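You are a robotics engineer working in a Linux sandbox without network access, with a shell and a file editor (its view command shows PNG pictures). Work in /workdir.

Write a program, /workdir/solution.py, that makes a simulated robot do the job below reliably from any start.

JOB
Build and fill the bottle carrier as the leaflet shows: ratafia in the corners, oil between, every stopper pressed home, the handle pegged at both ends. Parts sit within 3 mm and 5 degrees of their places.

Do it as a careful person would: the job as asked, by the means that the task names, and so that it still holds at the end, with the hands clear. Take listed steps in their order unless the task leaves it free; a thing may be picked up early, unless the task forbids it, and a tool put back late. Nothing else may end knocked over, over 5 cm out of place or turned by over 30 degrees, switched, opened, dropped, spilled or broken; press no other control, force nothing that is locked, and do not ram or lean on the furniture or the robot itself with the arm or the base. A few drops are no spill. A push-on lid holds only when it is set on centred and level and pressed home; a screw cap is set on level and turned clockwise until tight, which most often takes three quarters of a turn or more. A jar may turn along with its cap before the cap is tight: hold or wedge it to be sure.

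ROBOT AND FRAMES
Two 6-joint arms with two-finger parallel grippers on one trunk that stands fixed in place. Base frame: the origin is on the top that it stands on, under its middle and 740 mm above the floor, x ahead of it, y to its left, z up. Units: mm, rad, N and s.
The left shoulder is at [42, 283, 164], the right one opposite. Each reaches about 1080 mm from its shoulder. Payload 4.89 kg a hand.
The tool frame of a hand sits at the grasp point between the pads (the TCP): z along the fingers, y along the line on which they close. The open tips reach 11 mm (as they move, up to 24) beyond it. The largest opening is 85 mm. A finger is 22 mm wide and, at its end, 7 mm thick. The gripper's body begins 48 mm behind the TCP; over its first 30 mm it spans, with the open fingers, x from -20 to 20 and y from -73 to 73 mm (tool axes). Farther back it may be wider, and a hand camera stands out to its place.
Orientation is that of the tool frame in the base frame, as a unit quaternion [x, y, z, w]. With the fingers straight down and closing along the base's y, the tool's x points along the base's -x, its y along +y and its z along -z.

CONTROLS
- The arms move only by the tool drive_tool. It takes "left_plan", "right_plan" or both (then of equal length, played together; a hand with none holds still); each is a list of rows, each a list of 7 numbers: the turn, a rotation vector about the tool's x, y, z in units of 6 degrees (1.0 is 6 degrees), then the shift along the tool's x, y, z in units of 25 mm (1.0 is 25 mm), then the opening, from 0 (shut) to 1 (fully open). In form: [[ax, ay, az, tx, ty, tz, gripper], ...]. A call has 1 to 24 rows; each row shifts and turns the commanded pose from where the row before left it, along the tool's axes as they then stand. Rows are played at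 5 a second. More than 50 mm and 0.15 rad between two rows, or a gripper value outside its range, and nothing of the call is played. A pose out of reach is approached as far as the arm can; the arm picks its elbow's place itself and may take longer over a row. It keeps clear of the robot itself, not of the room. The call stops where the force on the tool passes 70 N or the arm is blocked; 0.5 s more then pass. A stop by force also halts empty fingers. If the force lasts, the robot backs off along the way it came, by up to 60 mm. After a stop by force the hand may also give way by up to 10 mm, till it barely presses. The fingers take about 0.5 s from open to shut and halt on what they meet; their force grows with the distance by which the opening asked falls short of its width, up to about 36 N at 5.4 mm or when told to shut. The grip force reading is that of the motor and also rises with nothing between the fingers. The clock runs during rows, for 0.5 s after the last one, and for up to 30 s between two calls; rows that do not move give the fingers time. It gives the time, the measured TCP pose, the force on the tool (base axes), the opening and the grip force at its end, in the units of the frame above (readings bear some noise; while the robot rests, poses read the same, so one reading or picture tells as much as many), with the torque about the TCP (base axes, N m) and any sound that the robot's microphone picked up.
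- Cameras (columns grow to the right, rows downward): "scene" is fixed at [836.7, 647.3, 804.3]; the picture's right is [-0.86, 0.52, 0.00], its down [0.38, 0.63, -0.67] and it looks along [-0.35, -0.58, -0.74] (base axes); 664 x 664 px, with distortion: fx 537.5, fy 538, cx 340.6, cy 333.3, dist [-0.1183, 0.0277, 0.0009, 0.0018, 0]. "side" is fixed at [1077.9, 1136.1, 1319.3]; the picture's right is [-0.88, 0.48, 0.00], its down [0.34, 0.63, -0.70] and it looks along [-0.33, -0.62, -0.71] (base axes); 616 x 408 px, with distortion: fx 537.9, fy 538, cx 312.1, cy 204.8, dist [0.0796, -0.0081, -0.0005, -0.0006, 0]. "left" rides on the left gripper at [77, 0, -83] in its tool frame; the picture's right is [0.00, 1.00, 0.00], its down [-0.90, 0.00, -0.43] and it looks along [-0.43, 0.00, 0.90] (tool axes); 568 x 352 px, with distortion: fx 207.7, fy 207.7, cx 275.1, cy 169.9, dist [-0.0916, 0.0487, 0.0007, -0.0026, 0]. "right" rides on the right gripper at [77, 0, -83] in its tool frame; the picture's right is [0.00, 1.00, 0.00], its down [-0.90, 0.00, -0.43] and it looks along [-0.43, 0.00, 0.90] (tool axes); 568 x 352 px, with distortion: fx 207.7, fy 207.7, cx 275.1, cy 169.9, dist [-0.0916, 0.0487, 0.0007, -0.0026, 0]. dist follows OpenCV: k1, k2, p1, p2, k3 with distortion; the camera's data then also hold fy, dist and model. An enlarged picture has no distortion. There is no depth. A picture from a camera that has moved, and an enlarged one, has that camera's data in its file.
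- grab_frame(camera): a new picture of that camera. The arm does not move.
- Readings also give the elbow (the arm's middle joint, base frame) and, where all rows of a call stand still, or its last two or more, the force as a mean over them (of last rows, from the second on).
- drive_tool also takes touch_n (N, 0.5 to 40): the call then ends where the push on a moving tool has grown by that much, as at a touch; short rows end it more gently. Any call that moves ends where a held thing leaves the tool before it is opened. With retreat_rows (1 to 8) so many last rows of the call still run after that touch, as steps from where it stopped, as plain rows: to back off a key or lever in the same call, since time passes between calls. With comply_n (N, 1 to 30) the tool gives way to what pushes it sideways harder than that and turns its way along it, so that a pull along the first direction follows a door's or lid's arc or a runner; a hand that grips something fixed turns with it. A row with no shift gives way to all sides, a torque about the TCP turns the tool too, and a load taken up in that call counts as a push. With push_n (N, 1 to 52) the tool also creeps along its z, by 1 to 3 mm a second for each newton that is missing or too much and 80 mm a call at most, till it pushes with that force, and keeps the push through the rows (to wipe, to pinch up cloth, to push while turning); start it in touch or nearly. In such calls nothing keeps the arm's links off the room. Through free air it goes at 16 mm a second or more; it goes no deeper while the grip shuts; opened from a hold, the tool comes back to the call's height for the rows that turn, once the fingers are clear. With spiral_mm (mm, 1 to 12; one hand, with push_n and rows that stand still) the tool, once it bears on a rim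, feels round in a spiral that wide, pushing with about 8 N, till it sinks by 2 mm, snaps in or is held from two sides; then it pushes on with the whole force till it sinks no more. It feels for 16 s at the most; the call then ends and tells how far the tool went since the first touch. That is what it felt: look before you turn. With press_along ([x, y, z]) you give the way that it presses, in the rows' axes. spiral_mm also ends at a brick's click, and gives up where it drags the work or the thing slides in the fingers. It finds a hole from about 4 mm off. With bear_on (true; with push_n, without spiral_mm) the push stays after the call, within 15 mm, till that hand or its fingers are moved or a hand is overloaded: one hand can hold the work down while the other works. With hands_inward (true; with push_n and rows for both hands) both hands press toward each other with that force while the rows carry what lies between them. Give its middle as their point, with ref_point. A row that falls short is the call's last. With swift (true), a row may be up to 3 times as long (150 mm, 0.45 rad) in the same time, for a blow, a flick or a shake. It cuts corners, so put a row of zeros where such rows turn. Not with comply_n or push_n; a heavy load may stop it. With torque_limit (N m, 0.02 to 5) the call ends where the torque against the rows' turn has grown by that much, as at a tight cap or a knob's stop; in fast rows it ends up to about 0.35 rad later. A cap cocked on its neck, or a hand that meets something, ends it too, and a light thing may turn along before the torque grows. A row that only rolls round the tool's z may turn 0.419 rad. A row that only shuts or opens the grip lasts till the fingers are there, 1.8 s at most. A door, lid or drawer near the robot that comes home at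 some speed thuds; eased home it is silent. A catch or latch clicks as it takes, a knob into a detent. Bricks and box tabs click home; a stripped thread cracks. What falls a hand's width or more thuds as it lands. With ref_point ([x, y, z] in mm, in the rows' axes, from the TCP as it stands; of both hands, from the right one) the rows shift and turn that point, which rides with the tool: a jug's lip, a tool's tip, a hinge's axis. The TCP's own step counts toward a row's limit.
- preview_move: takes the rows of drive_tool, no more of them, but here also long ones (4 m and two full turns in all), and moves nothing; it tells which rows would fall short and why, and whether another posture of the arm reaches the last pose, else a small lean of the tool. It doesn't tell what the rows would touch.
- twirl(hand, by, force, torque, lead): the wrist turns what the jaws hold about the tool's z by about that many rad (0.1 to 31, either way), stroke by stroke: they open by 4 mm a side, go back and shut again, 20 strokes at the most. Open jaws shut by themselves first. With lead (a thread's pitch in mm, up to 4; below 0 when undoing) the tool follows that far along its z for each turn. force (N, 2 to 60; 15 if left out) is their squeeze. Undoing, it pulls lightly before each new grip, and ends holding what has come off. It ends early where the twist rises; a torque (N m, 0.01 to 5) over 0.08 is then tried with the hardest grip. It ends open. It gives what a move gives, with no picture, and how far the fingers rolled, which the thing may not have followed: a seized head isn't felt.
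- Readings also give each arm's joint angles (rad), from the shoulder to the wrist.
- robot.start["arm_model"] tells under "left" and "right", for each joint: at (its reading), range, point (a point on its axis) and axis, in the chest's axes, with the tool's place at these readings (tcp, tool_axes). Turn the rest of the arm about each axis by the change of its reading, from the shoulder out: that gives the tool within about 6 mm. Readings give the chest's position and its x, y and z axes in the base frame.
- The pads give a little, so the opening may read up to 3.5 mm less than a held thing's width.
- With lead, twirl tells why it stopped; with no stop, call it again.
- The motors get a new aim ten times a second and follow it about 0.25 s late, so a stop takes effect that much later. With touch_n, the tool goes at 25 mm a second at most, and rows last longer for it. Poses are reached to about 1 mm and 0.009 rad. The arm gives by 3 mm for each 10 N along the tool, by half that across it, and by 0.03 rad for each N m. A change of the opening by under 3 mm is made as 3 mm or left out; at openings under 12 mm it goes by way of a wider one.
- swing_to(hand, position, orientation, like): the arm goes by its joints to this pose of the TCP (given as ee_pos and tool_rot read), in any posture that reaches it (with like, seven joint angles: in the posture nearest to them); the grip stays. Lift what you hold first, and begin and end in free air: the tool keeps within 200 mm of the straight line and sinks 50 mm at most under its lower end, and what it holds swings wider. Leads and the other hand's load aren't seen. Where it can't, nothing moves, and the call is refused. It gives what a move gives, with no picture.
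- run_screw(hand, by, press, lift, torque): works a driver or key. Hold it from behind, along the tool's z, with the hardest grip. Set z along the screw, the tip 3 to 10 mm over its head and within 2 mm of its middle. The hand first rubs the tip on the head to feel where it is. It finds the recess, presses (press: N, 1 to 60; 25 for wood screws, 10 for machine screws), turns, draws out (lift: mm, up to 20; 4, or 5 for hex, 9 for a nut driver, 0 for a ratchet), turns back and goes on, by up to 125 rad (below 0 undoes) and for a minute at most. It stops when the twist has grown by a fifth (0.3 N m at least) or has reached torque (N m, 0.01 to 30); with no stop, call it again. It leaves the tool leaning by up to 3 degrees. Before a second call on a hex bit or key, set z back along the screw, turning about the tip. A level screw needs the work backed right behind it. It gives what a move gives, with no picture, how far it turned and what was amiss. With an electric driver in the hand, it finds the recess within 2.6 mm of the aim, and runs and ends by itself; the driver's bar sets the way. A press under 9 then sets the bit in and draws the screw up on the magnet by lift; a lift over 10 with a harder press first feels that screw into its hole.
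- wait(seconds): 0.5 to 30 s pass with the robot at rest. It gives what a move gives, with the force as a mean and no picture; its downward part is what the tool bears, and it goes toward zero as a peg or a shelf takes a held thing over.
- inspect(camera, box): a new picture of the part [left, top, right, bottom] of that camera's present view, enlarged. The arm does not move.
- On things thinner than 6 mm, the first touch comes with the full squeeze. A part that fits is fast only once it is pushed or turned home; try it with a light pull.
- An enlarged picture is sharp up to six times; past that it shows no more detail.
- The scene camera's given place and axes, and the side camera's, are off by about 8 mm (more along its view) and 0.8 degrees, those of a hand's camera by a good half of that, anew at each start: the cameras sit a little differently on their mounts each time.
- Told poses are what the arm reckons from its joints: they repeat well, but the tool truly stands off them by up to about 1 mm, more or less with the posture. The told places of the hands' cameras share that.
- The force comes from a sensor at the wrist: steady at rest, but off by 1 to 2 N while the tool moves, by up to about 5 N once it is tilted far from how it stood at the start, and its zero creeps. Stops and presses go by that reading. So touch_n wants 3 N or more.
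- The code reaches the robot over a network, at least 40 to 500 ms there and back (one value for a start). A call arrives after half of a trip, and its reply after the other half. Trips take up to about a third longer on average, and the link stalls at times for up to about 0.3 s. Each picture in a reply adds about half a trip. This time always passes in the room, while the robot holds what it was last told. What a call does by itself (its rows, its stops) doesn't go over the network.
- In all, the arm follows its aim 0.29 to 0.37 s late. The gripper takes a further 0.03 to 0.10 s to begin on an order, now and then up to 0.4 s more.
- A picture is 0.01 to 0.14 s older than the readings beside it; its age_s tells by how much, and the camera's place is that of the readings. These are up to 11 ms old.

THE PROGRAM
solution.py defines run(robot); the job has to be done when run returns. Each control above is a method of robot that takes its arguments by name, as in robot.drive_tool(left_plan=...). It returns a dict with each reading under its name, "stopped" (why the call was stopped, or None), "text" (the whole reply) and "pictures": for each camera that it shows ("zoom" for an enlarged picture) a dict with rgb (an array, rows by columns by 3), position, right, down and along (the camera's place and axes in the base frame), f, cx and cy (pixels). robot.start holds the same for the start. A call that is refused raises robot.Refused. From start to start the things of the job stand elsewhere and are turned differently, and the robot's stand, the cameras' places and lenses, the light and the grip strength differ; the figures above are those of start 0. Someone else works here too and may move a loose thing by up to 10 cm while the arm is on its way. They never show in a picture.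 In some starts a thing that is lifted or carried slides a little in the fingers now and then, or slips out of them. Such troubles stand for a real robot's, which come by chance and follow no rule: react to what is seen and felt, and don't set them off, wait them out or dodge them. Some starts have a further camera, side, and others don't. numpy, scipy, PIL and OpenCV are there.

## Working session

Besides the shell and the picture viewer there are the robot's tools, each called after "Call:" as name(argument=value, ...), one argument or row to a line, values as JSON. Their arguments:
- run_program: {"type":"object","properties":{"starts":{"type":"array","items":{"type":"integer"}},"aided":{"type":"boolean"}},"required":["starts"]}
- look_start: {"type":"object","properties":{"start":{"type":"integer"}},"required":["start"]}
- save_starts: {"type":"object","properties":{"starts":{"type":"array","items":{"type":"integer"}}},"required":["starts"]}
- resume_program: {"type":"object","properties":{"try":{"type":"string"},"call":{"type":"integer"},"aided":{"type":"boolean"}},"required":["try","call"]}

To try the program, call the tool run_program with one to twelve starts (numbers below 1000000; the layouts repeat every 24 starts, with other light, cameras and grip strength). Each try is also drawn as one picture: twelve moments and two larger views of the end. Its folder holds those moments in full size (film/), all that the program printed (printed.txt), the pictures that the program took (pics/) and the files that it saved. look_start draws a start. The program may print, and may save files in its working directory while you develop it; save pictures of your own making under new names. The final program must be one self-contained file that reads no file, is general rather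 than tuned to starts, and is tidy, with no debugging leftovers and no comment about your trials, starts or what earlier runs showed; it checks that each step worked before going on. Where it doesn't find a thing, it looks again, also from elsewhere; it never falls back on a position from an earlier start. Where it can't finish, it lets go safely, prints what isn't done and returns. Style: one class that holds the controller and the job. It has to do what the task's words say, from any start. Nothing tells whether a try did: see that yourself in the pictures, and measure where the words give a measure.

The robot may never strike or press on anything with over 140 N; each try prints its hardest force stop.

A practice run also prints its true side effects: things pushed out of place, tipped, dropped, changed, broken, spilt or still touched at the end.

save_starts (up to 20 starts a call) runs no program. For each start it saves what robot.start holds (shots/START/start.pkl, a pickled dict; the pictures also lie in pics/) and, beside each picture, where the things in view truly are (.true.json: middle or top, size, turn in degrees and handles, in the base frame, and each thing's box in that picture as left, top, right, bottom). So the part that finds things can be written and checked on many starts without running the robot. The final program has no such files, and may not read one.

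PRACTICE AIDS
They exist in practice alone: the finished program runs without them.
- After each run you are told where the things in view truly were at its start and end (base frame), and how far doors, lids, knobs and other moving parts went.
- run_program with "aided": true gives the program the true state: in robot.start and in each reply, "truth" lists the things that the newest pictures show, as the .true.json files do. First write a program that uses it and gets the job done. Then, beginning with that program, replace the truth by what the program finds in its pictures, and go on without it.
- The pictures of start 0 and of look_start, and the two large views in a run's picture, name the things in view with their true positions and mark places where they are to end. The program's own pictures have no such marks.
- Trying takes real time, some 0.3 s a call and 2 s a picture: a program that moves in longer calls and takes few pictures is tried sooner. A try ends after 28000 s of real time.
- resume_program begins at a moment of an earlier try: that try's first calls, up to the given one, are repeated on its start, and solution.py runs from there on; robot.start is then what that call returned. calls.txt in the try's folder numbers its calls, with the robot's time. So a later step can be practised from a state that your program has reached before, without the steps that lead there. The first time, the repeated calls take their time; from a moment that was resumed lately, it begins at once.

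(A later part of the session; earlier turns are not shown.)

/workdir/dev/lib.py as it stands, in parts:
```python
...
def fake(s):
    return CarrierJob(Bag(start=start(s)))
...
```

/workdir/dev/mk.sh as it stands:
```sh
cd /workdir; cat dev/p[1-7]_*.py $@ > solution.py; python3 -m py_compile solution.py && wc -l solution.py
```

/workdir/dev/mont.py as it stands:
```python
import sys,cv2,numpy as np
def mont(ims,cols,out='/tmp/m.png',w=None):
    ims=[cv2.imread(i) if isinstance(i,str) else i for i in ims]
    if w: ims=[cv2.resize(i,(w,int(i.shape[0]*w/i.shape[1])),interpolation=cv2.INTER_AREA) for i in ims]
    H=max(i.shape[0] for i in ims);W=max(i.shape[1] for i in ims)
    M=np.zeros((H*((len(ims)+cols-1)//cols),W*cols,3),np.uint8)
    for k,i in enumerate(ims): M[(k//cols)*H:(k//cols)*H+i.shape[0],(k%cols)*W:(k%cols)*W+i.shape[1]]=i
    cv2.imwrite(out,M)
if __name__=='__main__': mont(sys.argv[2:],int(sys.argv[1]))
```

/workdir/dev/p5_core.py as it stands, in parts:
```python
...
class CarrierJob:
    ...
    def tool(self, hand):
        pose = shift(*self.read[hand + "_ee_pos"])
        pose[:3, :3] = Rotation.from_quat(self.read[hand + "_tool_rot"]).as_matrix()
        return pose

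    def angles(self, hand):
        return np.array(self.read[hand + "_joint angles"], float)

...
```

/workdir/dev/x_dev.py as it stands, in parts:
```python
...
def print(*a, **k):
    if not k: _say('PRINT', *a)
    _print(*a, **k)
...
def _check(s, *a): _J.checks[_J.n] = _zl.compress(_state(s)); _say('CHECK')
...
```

View /workdir/runs/024_start0/film.png

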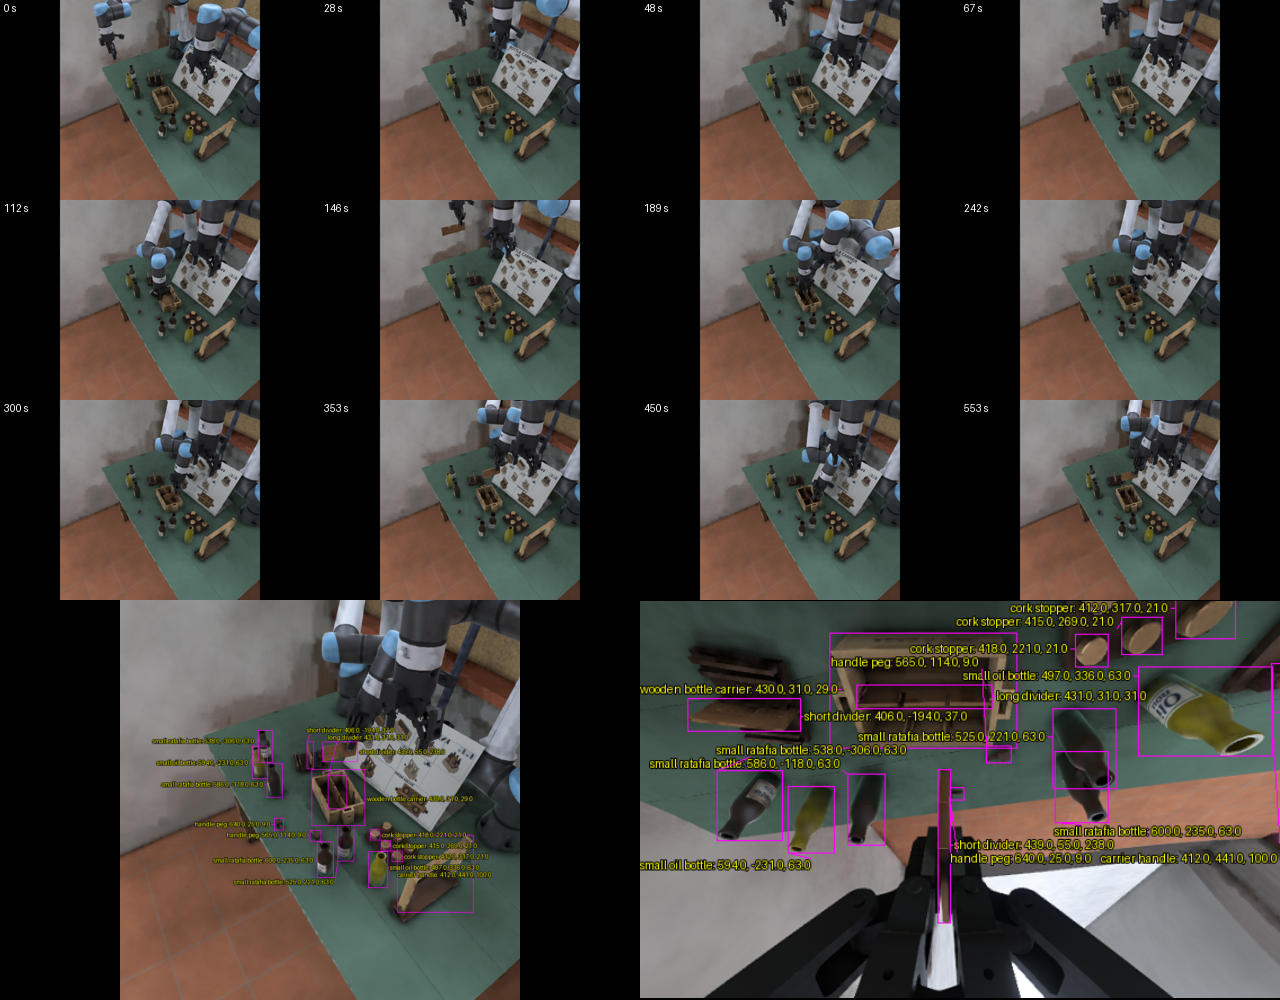

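```bash
cd /workdir && tail -22 runs/024_start0/log.txt | grep -v "^ *File\|^    " | cut -c1-260; for s in 1 2 4; do echo == $s; grep "PICK\|PRINT\|watch\|slide_in" runs/024_start$s/log.txt | cut -c1-160; done
```

```text
 553.4 #276   EXTRA the right upper arm leant on something, up to 99 N 
 553.4 #276   EXTRA hardest press of base, trunk or arm so far 96 N
 553.4 #276   EXTRA stops so far 2
 553.4 #276 Traceback (most recent call last):
<run_path>.Trouble: the right hand did not get where it was sent: stopped in row 5 (right hand): the arm was blocked (upper arm on something outside); the commanded pose is now the measured one

== 1
  83.8 #35 PICK right carrier (415.7 -69.1 0.0|5.7 t0.0) heading 6 cpu 26
 142.4 #48 PICK left long divider (383.7 -305.5 12.0|72.7 t0.0) heading -107 cpu 27
 149.3 #50 PRINT Trouble: no clear way for the left hand
 225.9 #78 PICK left long divider (383.7 -305.1 12.0|72.7 t0.0) heading -107 cpu 42
 244.4 #80 PRINT Trouble: no clear way for the left hand
 321.5 #108 PICK left long divider (383.8 -305.1 12.0|72.7 t0.0) heading -107 cpu 57
 339.8 #110 PRINT Trouble: no clear way for the left hand
 416.2 #138 PICK left long divider (383.5 -305.1 12.0|72.7 t0.0) heading -107 cpu 73
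 435.4 #140 PRINT Trouble: no clear way for the left hand
== 2
  65.7 #34 PICK right carrier (447.6 -91.0 0.0|39.4 t0.0) heading 39 cpu 23
 112.4 #49 PRINT Trouble: the fingers did not close on the carrier
 181.1 #78 PICK right carrier (398.8 -72.8 0.0|40.5 t0.0) heading 41 cpu 37
 222.1 #91 PICK right long divider (355.9 -344.8 12.0|96.1 t0.0) heading -84 cpu 38
 242.9 #100 PRINT Trouble: no clear way for the right hand
 304.5 #119   watch True (525.8 -21.1 291.5|20.0 t29.8)
 318.5 #131   slide_in True short -0.09
 322.6 #133 PICK left short divider (400.5 -340.2 12.0|96.0 t0.0) heading -84 cpu 50
 330.2 #135 PRINT Trouble: no clear way for the left hand
 400.5 #164 PICK left short divider (400.4 -339.9 12.0|96.0 t0.0) heading -84 cpu 65
 417.1 #166 PRINT Trouble: no clear way for the left hand
== 4
  77.1 #35 PICK left long divider (311.1 -319.4 12.0|115.7 t0.0) heading -64 cpu 24
 122.6 #44 PRINT Trouble: no clear way for the left hand
 125.0 #45 PRINT Trouble: the left hand did not get where it was sent: None
 126.2 #46 PRINT Trouble: the left hand did not get where it was sent: None
 127.4 #47 PRINT Trouble: the left hand did not get where it was sent: None
```

```bash
cd /workdir && for s in 5 15; do echo == $s; grep "PICK\|PRINT\|watch\|slide_in" runs/024_start$s/log.txt | cut -c1-160; done; grep STOCK runs/024_start5/log.txt | tail -1; grep -n "touch_n" runs/024_start5/log.txt | sed -n '12,40p' | cut -c1-170
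```

```text
== 5
  66.9 #34 PICK right long divider (363.6 -239.8 12.0|91.2 t0.0) heading -89 cpu 25
 124.0 #45   watch True (572.0 55.7 278.8|39.9 t30.2)
 135.3 #55   slide_in True short -0.07
 139.4 #57 PICK right short divider (408.7 -239.0 12.0|91.0 t0.0) heading 91 cpu 28
 164.9 #67   watch True (536.2 113.8 278.6|59.5 t30.0)
 182.0 #81   slide_in True short 0.95
 186.1 #83 PICK right short divider (453.8 -238.0 12.0|90.8 t0.0) heading -89 cpu 30
 213.6 #94   watch True (495.3 77.7 278.7|79.7 t29.9)
 227.8 #106   slide_in True short -0.29
 232.4 #108 PICK right bottle (518.0 -235.7 0.0|0.0 t0.0) heading -0 cpu 32
 266.1 #124   slide_in True short 2.69
 270.2 #126 PICK left bottle (500.4 215.3 0.0|0.0 t0.0) heading -0 cpu 33
 360.5 #169   slide_in False short 59.00
 379.6 #180   slide_in True short 2.93
 383.7 #182 PICK left bottle (612.2 174.2 0.0|0.0 t0.0) heading -0 cpu 36
 419.9 #200   slide_in True short 2.76
 424.1 #202 PICK right bottle (599.0 -196.4 0.0|0.0 t0.0) heading -0 cpu 38
 475.5 #228   slide_in True short 1.79
 479.6 #230 PICK right bottle (654.0 1.0 0.0|0.0 t0.0) heading 30 cpu 40
 523.2 #252   slide_in True short 1.89
 527.3 #254 PRINT Trouble: no bottle was found within reach
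 596.3 #283 PRINT Trouble: no bottle was found within reach
 670.9 #311 PRINT Trouble: no bottle was found within reach
 746.9 #339 PRINT Trouble: no bottle was found within reach
== 15
 149.1 #62 PICK left long divider (331.4 219.2 12.0|107.9 t0.0) heading -72 cpu 41
 194.9 #73   watch True (325.5 -44.2 284.9|-20.0 t29.8)
 211.9 #87   slide_in True short -0.74
 216.0 #89 PICK left short divider (288.8 205.7 12.0|107.8 t0.0) heading -72 cpu 43
 242.6 #99   watch True (169.9 -113.3 284.1|-99.9 t30.2)
 259.5 #113   slide_in True short 0.49
 263.7 #115 PICK left short divider (245.5 192.3 12.0|107.9 t0.0) heading -72 cpu 45
 297.1 #126   watch True (125.1 -151.0 284.1|-120.2 t30.0)
 307.7 #136   slide_in True short 0.83
 311.8 #138 PICK left bottle (141.8 147.2 0.0|0.0 t0.0) heading -60 cpu 49
 351.9 #157   slide_in True short 2.95
 356.1 #159 PICK right bottle (141.8 -238.0 0.0|0.0 t0.0) heading -30 cpu 51
 401.1 #180   slide_in True short 2.68
 405.3 #182 PICK right bottle (168.4 -139.4 0.0|0.0 t0.0) heading 30 cpu 54
 438.0 #197   slide_in True short 2.56
 442.1 #199 PICK left bottle (63.0 182.5 0.0|0.0 t0.0) heading -60 cpu 56
 494.2 #223   slide_in True short 3.17
 498.3 #225 PICK right bottle (21.5 -181.6 0.0|0.0 t0.0) heading 60 cpu 58
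 540.3 #244   slide_in True short 2.55
 544.5 #246 PICK right bottle (167.2 337.0 0.0|0.0 t0.0) heading 60 cpu 59
 548.0 #248 PRINT Trouble: no clear way for the right hand
 616.4 #277 PICK right bottle (166.5 336.8 0.0|0.0 t0.0) heading 60 cpu 71
 630.8 #279 PRINT Trouble: no clear way for the right hand
 695.8 #307 PICK right bottle (166.1 336.8 0.0|0.0 t0.0) heading 60 cpu 83
 709.4 #309 PRINT Trouble: no clear way for the right hand
 773.8 #337 PICK right bottle (166.3 337.0 0.0|0.0 t0.0) heading 60 cpu 93
 786.8 #339 PRINT Trouble: no clear way for the right hand
 746.9 #339 STOCK True leafle(292.2 -51.6 0.0|7.2 t0.0) carrie(467.0 -29.0 0.0|91.4 t0.0) handle(500.8 367.7 12.0|161.3 t0.0) cork(412.0 210.8 6.0|0.0 t0.0) cork(408.3 258.9 6.0|0.0 t0.0) cork(416.4 163.0 6.0|0.0 t0.0) cork(359.9 255.3 6.0|0.0 t0.0) cork(368.6 159.2 6.0|0.0 t0.0) cork(364.7 206.8 6.0|0.0 t0.0) bottle(608.3 -404.5 0.0|0.0 t0.0) peg(586.5 64.8 9.0|-88.5 t0.0) peg(618.6 -88.6 9.0|-167.8 t0.0)
92: 266.1 #124   drive right {'touch_n': 6} w None -> 24.5 (442.9 -27.5 134.0|-148.8 t0.5) F [-0.4 0.0 -1.8] stopped in row 13 (right hand): TO 
100: 283.2 #132   drive left {'touch_n': 6} w None -> 42.1 (499.8 215.3 128.2|179.9 t0.1) F [0.4 0.1 -0.2]  
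107: 311.2 #146   drive left {'touch_n': 4} w None -> 24.1 (495.0 -29.6 178.2|151.4 t0.4) F [0.7 0.4 -2.4]  
108: 314.5 #147   drive left {'touch_n': 6} w None -> 23.8 (495.0 -29.2 137.7|151.4 t0.4) F [0.4 0.1 -2.1] stopped in row 13 (left hand): TOU 
110: 325.7 #153   drive left {'touch_n': 4} w None -> 23.8 (494.1 -28.4 178.3|151.4 t0.4) F [0.8 0.2 -1.9]  
111: 328.9 #154   drive left {'touch_n': 6} w None -> 23.8 (494.1 -28.5 137.9|151.4 t0.4) F [0.9 -0.1 -2.4] stopped in row 13 (left hand): TOU 
113: 338.5 #159   drive left {'touch_n': 4} w None -> 23.8 (495.2 -28.3 178.7|151.4 t0.1) F [0.4 -0.1 -2.1]  
114: 341.7 #160   drive left {'touch_n': 6} w None -> 23.8 (495.4 -28.6 137.8|151.4 t0.1) F [0.4 0.4 -1.4] stopped in row 13 (left hand): TOU 
116: 354.5 #167   drive left {'touch_n': 4} w None -> 23.8 (493.0 -28.9 178.9|151.4 t0.1) F [0.4 0.5 -1.7]  
117: 357.8 #168   drive left {'touch_n': 6} w None -> 23.8 (492.8 -29.1 137.6|151.4 t0.1) F [0.5 0.7 -1.6] stopped in row 13 (left hand): TOU 
122: 376.2 #179   drive left {'touch_n': 4} w None -> 23.8 (495.3 -27.4 182.0|151.4 t0.1) F [1.2 -0.2 -2.0]  
123: 379.6 #180   drive left {'touch_n': 6} w None -> 23.8 (495.0 -27.0 137.6|151.4 t0.1) F [0.5 0.4 -2.2] stopped in row 13 (left hand): TOU 
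131: 395.4 #188   drive left {'touch_n': 6} w None -> 42.5 (612.5 174.6 128.3|-179.9 t0.1) F [0.8 0.4 0.2]  
138: 416.4 #199   drive left {'touch_n': 4} w None -> 24.5 (440.7 21.4 178.0|121.6 t0.5) F [0.9 0.4 -2.2]  
139: 419.9 #200   drive left {'touch_n': 6} w None -> 24.5 (441.1 22.3 134.2|121.6 t0.5) F [0.7 0.3 -1.9] stopped in row 13 (left hand): TOU 
147: 440.3 #211   drive right {'touch_n': 6} w None -> 42.1 (598.5 -196.6 128.0|-179.8 t0.3) F [0.0 0.3 0.6]  
154: 472.1 #227   drive right {'touch_n': 4} w None -> 24.8 (493.1 25.1 180.8|-88.9 t0.3) F [0.0 -0.1 -1.5]  
155: 475.5 #228   drive right {'touch_n': 6} w None -> 24.8 (492.6 25.0 135.4|-88.9 t0.3) F [0.1 0.1 -2.0] stopped in row 13 (right hand): TO 
163: 494.4 #238   drive right {'touch_n': 6} w None -> 42.5 (654.3 1.0 126.8|-149.8 t0.2) F [-0.1 -0.4 0.5]  
170: 519.7 #251   drive right {'touch_n': 4} w None -> 24.5 (442.3 -81.6 178.7|-148.6 t0.2) F [0.2 -0.5 -1.6]  
171: 523.2 #252   drive right {'touch_n': 6} w None -> 24.5 (442.7 -81.7 133.8|-148.6 t0.3) F [0.0 -0.5 -1.6] stopped in row 13 (right hand): TO 
```

```bash
cd /workdir && ls shots; cat dev/lay.py; sed -n 1,43p dev/meas.py; python3 - <<'E'
exec(open('/workdir/dev/lib.py').read())
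for s in range(24):
    try:
        j=fake(s); print(s, np.round(j.arms['left'].points[0]), np.round(j.arms['right'].points[0]), np.round(j.angles('left'),2), np.round(j.tool('left')[:3,3]), np.round(j.tool('right')[:3,3]))
    except Exception as e: print(s,e)
print(j.arms['left'].range)
E
```

```text
0
1
10
11
12
13
14
15
16
17
18
19
2
20
21
22
23
3
4
5
6
7
8
9
import json,glob,pickle,cv2,numpy as np
def things(s):
    th={}
    for f in glob.glob(f'/workdir/shots/{s}/pics/*.true.json'):
        for t in json.load(open(f))['things']:
            th[(t['name'],tuple(t['centre']))]=t
    return list(th.values())
if __name__=='__main__':
  W=np.full((6*230,4*480,3),255,np.uint8)
  for s in range(24):
    d=pickle.load(open(f'shots/{s}/start.pkl','rb'))
    ox,oy=(s%4)*480,(s//4)*230
    P=lambda x,y:(int(ox+240+y*0.42),int(oy+(x-220)*0.42))
    cv2.rectangle(W,(ox,oy),(ox+480,oy+230),(0,0,0))
    cv2.putText(W,str(s)+('' if 'side' in d['pictures'] else ' noside'),(ox+5,oy+20),0,0.6,(0,0,0))
    for t in things(s):
        c=t['centre'];a=np.radians(t['yaw']);u=np.array([np.cos(a),np.sin(a)]);v=np.array([-u[1],u[0]])
        col={'small oil bottle':(0,180,180),'small ratafia bottle':(0,0,120),'handle peg':(255,0,0)}.get(t['name'],(0,100,0))
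        if 'bottle' in t['name'] and 'small' in t['name'] or 'cork' in t['name']: cv2.circle(W,P(*c[:2]),int(t['size'][0]*.21),col,-1)
        else:
            pts=[P(*(c[:2]+u*i*t['size'][0]/2+v*j*t['size'][1]/2)) for i,j in((1,1),(1,-1),(-1,-1),(-1,1))]
            cv2.polylines(W,[np.array(pts)],True,col,1)
            if 'peg' in t['name']: cv2.line(W,P(*c[:2]),P(*(c[:2]+u*40)),col)
    print(s,d['pictures']['scene']['position'],len(things(s)),[ (t['name'],t['tilt']) for t in things(s) if t['tilt']],[ (t['centre'][:2],t['yaw']) for t in things(s) if 'wooden' in t['name']],set(tuple(t['size']) for t in things(s))==set(tuple(t['size']) for t in things(0)))
  cv2.imwrite('/tmp/lay.png',W)
import pickle,sys
exec(open('/workdir/dev/p1_geom.py').read())
from mont import mont
np.set_printoptions(precision=2,suppress=True,linewidth=200)
def load(run): return {p['name']:p for p in pickle.load(open(f'/workdir/runs/{run}/log.pkl','rb'))}
def proj(p,cam,P):
    c=apply(inv(cam),P); return np.c_[p['cx']+p['f']*c[:,0]/c[:,2],p['cy']+p['f']*c[:,1]/c[:,2]]
def ortho(p,cam,plane,x0,x1,y0,y1,s,grid=5):
    xs=np.arange(x0,x1,1/s);ys=np.arange(y1,y0,-1/s);G=np.stack(np.meshgrid(xs,ys),-1).reshape(-1,2)
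    uv=proj(p,cam,apply(plane,np.c_[G,np.zeros(len(G))])).astype('f4').reshape(len(ys),len(xs),2)
    im=cv2.remap(p['rgb'][:,:,::-1].copy(),uv[...,0],uv[...,1],cv2.INTER_CUBIC)
    im=(255*(im/255.)**.75).astype('u1'); o=im.copy()
    for x in range(int(np.ceil(x0/grid))*grid,int(x1)+1,grid):
        cv2.line(o,(int(round((x-x0)*s)),0),(int(round((x-x0)*s)),9999),(255,255,0),1); cv2.putText(im,str(x),(int((x-x0)*s)+2,12),0,.4,(255,255,255))
    for y in range(int(np.ceil(y0/grid))*grid,int(y1)+1,grid):
        cv2.line(o,(0,int(round((y1-y)*s))),(9999,int(round((y1-y)*s))),(255,255,0),1); cv2.putText(im,str(y),(2,int((y1-y)*s)-2),0,.4,(255,255,255))
    return cv2.addWeighted(im,.7,o,.3,0)
def edges(p,cam,P,T,rng):
    uv=proj(p,cam,P); t=unit(proj(p,cam,P+T*.5)-uv); n=np.c_[-t[:,1],t[:,0]]
    k=np.arange(-rng,rng+.01,.5); im=cv2.GaussianBlur(np.log(p['rgb'].astype('f4')+15),(0,0),.8)
    pr=0
    for a in(-2,0,2):
        q=(uv[:,None]+n[:,None]*k[None,:,None]+t[:,None]*a).astype('f4'); pr=pr+cv2.remap(im,q[...,0],q[...,1],cv2.INTER_LINEAR)/3
    g=np.linalg.norm(pr[:,2:]-pr[:,:-2],axis=2); i=g[:,1:-1].argmax(1)+1; r=np.arange(len(P))
    d=.5*(g[r,i-1]-g[r,i+1])/np.minimum(g[r,i-1]-2*g[r,i]+g[r,i+1],-1e-9)
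    off=k[i+1]+.5*np.clip(d,-1,1)
    ok=(uv[:,0]>8)&(uv[:,0]<560)&(uv[:,1]>8)&(uv[:,1]<343)&(g[r,i]>.04)
    return uv+n*off[:,None],n,ok
def seg(a,b,n=None):
    a=np.array(a,float);b=np.array(b,float);n=n or max(3,int(np.linalg.norm(b-a)/2.5));t=np.linspace(0,1,n)[:,None]
    return a+(b-a)*t,np.tile(unit(b-a),(n,1))
def undist(p):
    q=dict(p);K=np.array([[p['f'],0,p['cx']],[0,p.get('fy',p['f']),p['cy']],[0,0,1]])
    if 'dist' in p: q['rgb']=cv2.undistort(p['rgb'],K,np.array(p['dist']))
    return q
def ray(p,cam,uv):
    K=np.array([[p['f'],0,p['cx']],[0,p.get('fy',p['f']),p['cy']],[0,0,1]])
    n=cv2.undistortPoints(np.array([[uv]],float),K,np.array(p.get('dist',np.zeros(5))))[0,0]
    return cam[:3,3],unit(cam[:3,:3]@np.r_[n,1])
def onz(r,z): return r[0]+r[1]*(z-r[0][2])/r[1][2]
def tri(rs):
    A=sum(np.eye(3)-np.outer(d,d) for o,d in rs);b=sum((np.eye(3)-np.outer(d,d))@o for o,d in rs);return np.linalg.solve(A,b)
def start(s): return pickle.load(open(f'/workdir/shots/{s}/start.pkl','rb'))
0 [ 60. 420. 164.] [  60. -420.  164.] [ 0.13 -0.29  0.    1.82  1.53  1.57  0.13] [411. 238. 345.] [ 653. -282.  272.]
1 [ 60. 420. 164.] [  60. -420.  164.] [-0.09  0.11  0.    1.68  1.79  1.57 -0.1 ] [600. 337. 259.] [ 515. -223.  304.]
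2 [ 60. 420. 164.] [  60. -420.  164.] [0.21 0.04 0.   1.61 1.64 1.57 0.2 ] [529. 185. 318.] [ 500. -253.  337.]
3 [ 60. 420. 164.] [  60. -420.  164.] [-0.22  0.11  0.    1.52  1.64  1.57 -0.21] [614. 403. 319.] [556. -75. 331.]
4 [ 60. 420. 164.] [  60. -420.  164.] [0.04 0.33 0.   1.4  1.74 1.57 0.04] [679. 260. 259.] [ 523. -202.  318.]
5 [ 60. 420. 164.] [  60. -420.  164.] [-0.17  0.15  0.    1.53  1.68  1.57 -0.17] [627. 379. 299.] [ 520. -211.  336.]
6 [ 60. 420. 164.] [  60. -420.  164.] [0.04 0.18 0.   1.58 1.76 1.57 0.04] [617. 265. 265.] [ 600. -254.  280.]
7 [ 60. 420. 164.] [  60. -420.  164.] [ 0.13 -0.04  0.    1.66  1.62  1.57  0.13] [514. 224. 326.] [ 597. -174.  279.]
8 [ 60. 420. 164.] [  60. -420.  164.] [ 0.08 -0.09  0.    1.66  1.57  1.57  0.08] [502. 250. 346.] [ 552. -101.  325.]
9 [ 60. 420. 164.] [  60. -420.  164.] [-0.09 -0.01  0.    1.74  1.74  1.57 -0.09] [553. 330. 282.] [ 522. -207.  337.]
10 [ 60. 420. 164.] [  60. -420.  164.] [-0.08  0.03  0.    1.65  1.68  1.57 -0.08] [572. 326. 305.] [ 653. -282.  272.]
11 [ 60. 420. 164.] [  60. -420.  164.] [0.06 0.02 0.   1.75 1.77 1.57 0.06] [546. 256. 268.] [ 533. -174.  271.]
12 [ 60. 420. 164.] [  60. -420.  164.] [-0.3  -0.08  0.    1.79  1.72  1.57 -0.3 ] [534. 424. 289.] [557. -70. 330.]
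13 [ 60. 420. 164.] [  60. -420.  164.] [-0.14  0.15  0.    1.49  1.64  1.57 -0.14] [628. 364. 315.] [ 594. -166.  326.]
14 [ 60. 420. 164.] [  60. -420.  164.] [-0.12  0.3   0.    1.41  1.71  1.57 -0.12] [687. 362. 273.] [ 543. -139.  296.]
15 [ 60. 420. 164.] [  60. -420.  164.] [0.44 0.3  0.   1.32 1.62 1.57 0.44] [560.  36. 309.] [ 283. -266.  326.]
16 [ 60. 420. 164.] [  60. -420.  164.] [-0.19 -0.09  0.    1.84  1.75  1.57 -0.19] [526. 374. 276.] [ 542. -143.  292.]
17 [ 60. 420. 164.] [  60. -420.  164.] [ 0.03 -0.13  0.    1.78  1.65  1.57  0.03] [491. 272. 312.] [ 549. -114.  346.]
18 [ 60. 420. 164.] [  60. -420.  164.] [0.28 0.11 0.   1.52 1.64 1.57 0.28] [542. 144. 318.] [ 623. -320.  356.]
19 [ 60. 420. 164.] [  60. -420.  164.] [0.25 0.08 0.   1.48 1.56 1.57 0.25] [538. 161. 351.] [ 474. -301.  312.]
20 [ 60. 420. 164.] [  60. -420.  164.] [ 0.13 -0.04  0.    1.7   1.66  1.57  0.13] [514. 225. 311.] [ 546. -130.  321.]
21 [ 60. 420. 164.] [  60. -420.  164.] [0.1  0.04 0.   1.63 1.67 1.57 0.1 ] [552. 236. 306.] [ 491. -271.  354.]
22 [ 60. 420. 164.] [  60. -420.  164.] [ 0.08 -0.09  0.    1.74  1.65  1.57  0.08] [502. 250. 312.] [ 578. -222.  265.]
23 [ 60. 420. 164.] [  60. -420.  164.] [ 0.15 -0.01  0.    1.72  1.71  1.57  0.15] [518. 216. 293.] [ 519. -213.  353.]
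[[-2.97  2.97]
 [-1.66  1.95]
 [ 0.    0.  ]
 [ 0.03  2.86]
 [-1.15  4.76]
 [-2.97  2.97]
 [-3.05  3.05]]
```

```bash
cd /workdir && grep -v "^ *File\|^    " runs/024_start0/log.txt | sed -n '100,200p' | grep -v "settle\|touch_n" | cut -c1-300; cat runs/024_start0/printed.txt | tail -5 | cut -c1-300; ls runs/024_start0/film
```

```text
 350.0 #174   slide_in False short 59.07
 350.0 #174 PRINT Trouble: the short divider does not go in
 350.0 #174 CHECK
 362.1 #177   drive left {} w 85.0 -> 85.3 (439.9 280.2 429.9|-59.9 t0.2) F [-0.3 0.5 -0.1]  
 367.0 #179   drive left {} w 85.0 -> 85.3 (439.8 280.0 430.2|-179.7 t0.4) F [0.4 0.4 0.4]  
 371.9 #181   drive left {} w 85.0 -> 85.3 (440.2 280.6 429.8|59.9 t0.1) F [0.7 0.6 0.2]  
 375.4 #183   drive left {} w 85.0 -> 85.3 (439.6 129.6 429.7|1.0 t0.2) F [0.1 1.2 0.2]  
 380.3 #185   drive left {} w 85.0 -> 85.3 (439.5 129.8 429.8|120.0 t0.2) F [-0.4 0.8 -0.1]  
 385.2 #187   drive left {} w 85.0 -> 85.3 (439.5 129.8 429.5|-120.0 t0.2) F [0.2 0.8 0.0]  
 388.7 #189 STOCK True leafle(278.7 84.8 0.0|6.8 t0.0) carrie(429.4 32.9 0.0|79.6 t0.0) handle(411.1 441.6 12.0|1.8 t0.0) short (405.9 -192.5 12.0|70.7 t0.0) cork(417.7 222.4 6.0|0.0 t0.0) cork(410.8 318.4 6.0|0.0 t0.0) cork(370.2 219.3 6.0|0.0 t0.0) cork(414.6 270.5 6.0|0.0 t0.0) cork(363.0 315.8 6
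 388.7 #189 CHECK
 404.3 #191   watch False (440.0 279.7 430.0|-180.0 t0.2)
 404.3 #192   fit18 carrier [45] sh 0.94 n 488 d [-0.7 0.1 0.0] [0.0 0.0 0.2] (429.2 32.2 0.0|79.8 t0.0)
 404.3 #193   fit19 short divider [46] sh 0.79 n 89 d [-0.9 -0.1 1.6] [-0.1 -0.1 -0.0] (432.8 59.0 81.8|-10.2 t0.2)
 406.9 #195   fit20 carrier [47] sh 0.89 n 459 d [0.3 0.2 0.0] [0.0 0.0 -0.0] (429.0 32.5 0.0|79.7 t0.0)
 406.9 #196   fit21 short divider [48] sh 0.84 n 92 d [1.7 0.1 -0.8] [-0.0 2.1 -0.1] (433.8 58.5 63.4|-10.3 t2.3)
 437.2 #213   slide_in False short 60.00
 439.1 #215   fit22 carrier [49] sh 0.95 n 488 d [-1.1 0.8 0.0] [0.0 0.0 0.0] (428.0 31.5 0.0|79.8 t0.0)
 439.1 #216   fit23 short divider [50] sh 0.84 n 81 d [0.2 -0.2 2.8] [-0.3 4.5 -0.0] (430.7 58.5 66.5|-10.4 t4.3)
 495.5 #242   slide_in False short 59.99
 497.3 #244   fit24 carrier [51] sh 0.87 n 443 d [-0.3 -2.1 0.0] [0.0 0.0 -0.6] (430.0 30.9 0.0|79.2 t0.0)
 497.3 #245   fit25 short divider [52] sh 0.85 n 88 d [0.3 -0.4 -1.8] [0.1 0.2 -0.2] (433.8 57.3 64.1|-10.5 t0.5)
 548.5 #274   slide_in False short 58.83
 548.5 #274 PRINT Trouble: the short divider does not go in
 548.5 #274 CHECK
 551.9 #275   drive right {} w None -> 4.7 (405.5 62.3 240.9|168.9 t23.7) F [-1.0 -0.3 -0.3] stopped in row 10 (right hand): the arm was blocked (upper arm on something outside); the commanded pose is now the measured one 
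 551.9 #275   EXTRA the right upper arm leant on something, up to 78 N 
 551.9 #275   EXTRA hardest press of base, trunk or arm so far 77 N
 551.9 #275   EXTRA stops so far 1
 551.9 #275 PRINT Trouble: the right hand did not get where it was sent: stopped in row 10 (right hand): the arm was blocked (upper arm on something outside); the commanded pose is now the measured one
 551.9 #275 CHECK
 553.4 #276   drive right {} w None -> 4.7 (407.4 60.9 261.8|168.7 t23.6) F [-0.8 0.3 0.2] stopped in row 5 (right hand): the arm was blocked (upper arm on something outside); the commanded pose is now the measured one 
 553.4 #276   EXTRA the right upper arm leant on something, up to 99 N 
 553.4 #276   EXTRA hardest press of base, trunk or arm so far 96 N
 553.4 #276   EXTRA stops so far 2
 553.4 #276 Traceback (most recent call last):
<run_path>.Trouble: the right hand did not get where it was sent: stopped in row 5 (right hand): the arm was blocked (upper arm on something outside); the commanded pose is now the measured one

    ~~~~~~~~~~^^^^^^^^^^^^^^^^^^^^^^^^^^^^^^^^^^^^^^^^^^^^^^^^^^^^^^^^^^^^^^^^
  File "solution.py", line 1021, in glide
    raise Trouble(f"the {hand} hand did not get where it was sent: {stopped}")
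<run_path>.Trouble: the right hand did not get where it was sent: stopped in row 5 (right hand): the arm was blocked (upper arm on something outside); the commanded pose is now the measured one

00_0s.png
01_28s.png
02_48s.png
03_67s.png
04_112s.png
05_146s.png
06_189s.png
07_242s.png
08_300s.png
09_353s.png
10_450s.png
11_553s.png
```

```bash
cd /workdir && cat > /tmp/x_s.py <<'E'
CarrierJob.build = lambda s: _check(s)
E
sh dev/mk.sh dev/x_dev.py /tmp/x_s.py
```

```text
1644 solution.py
```

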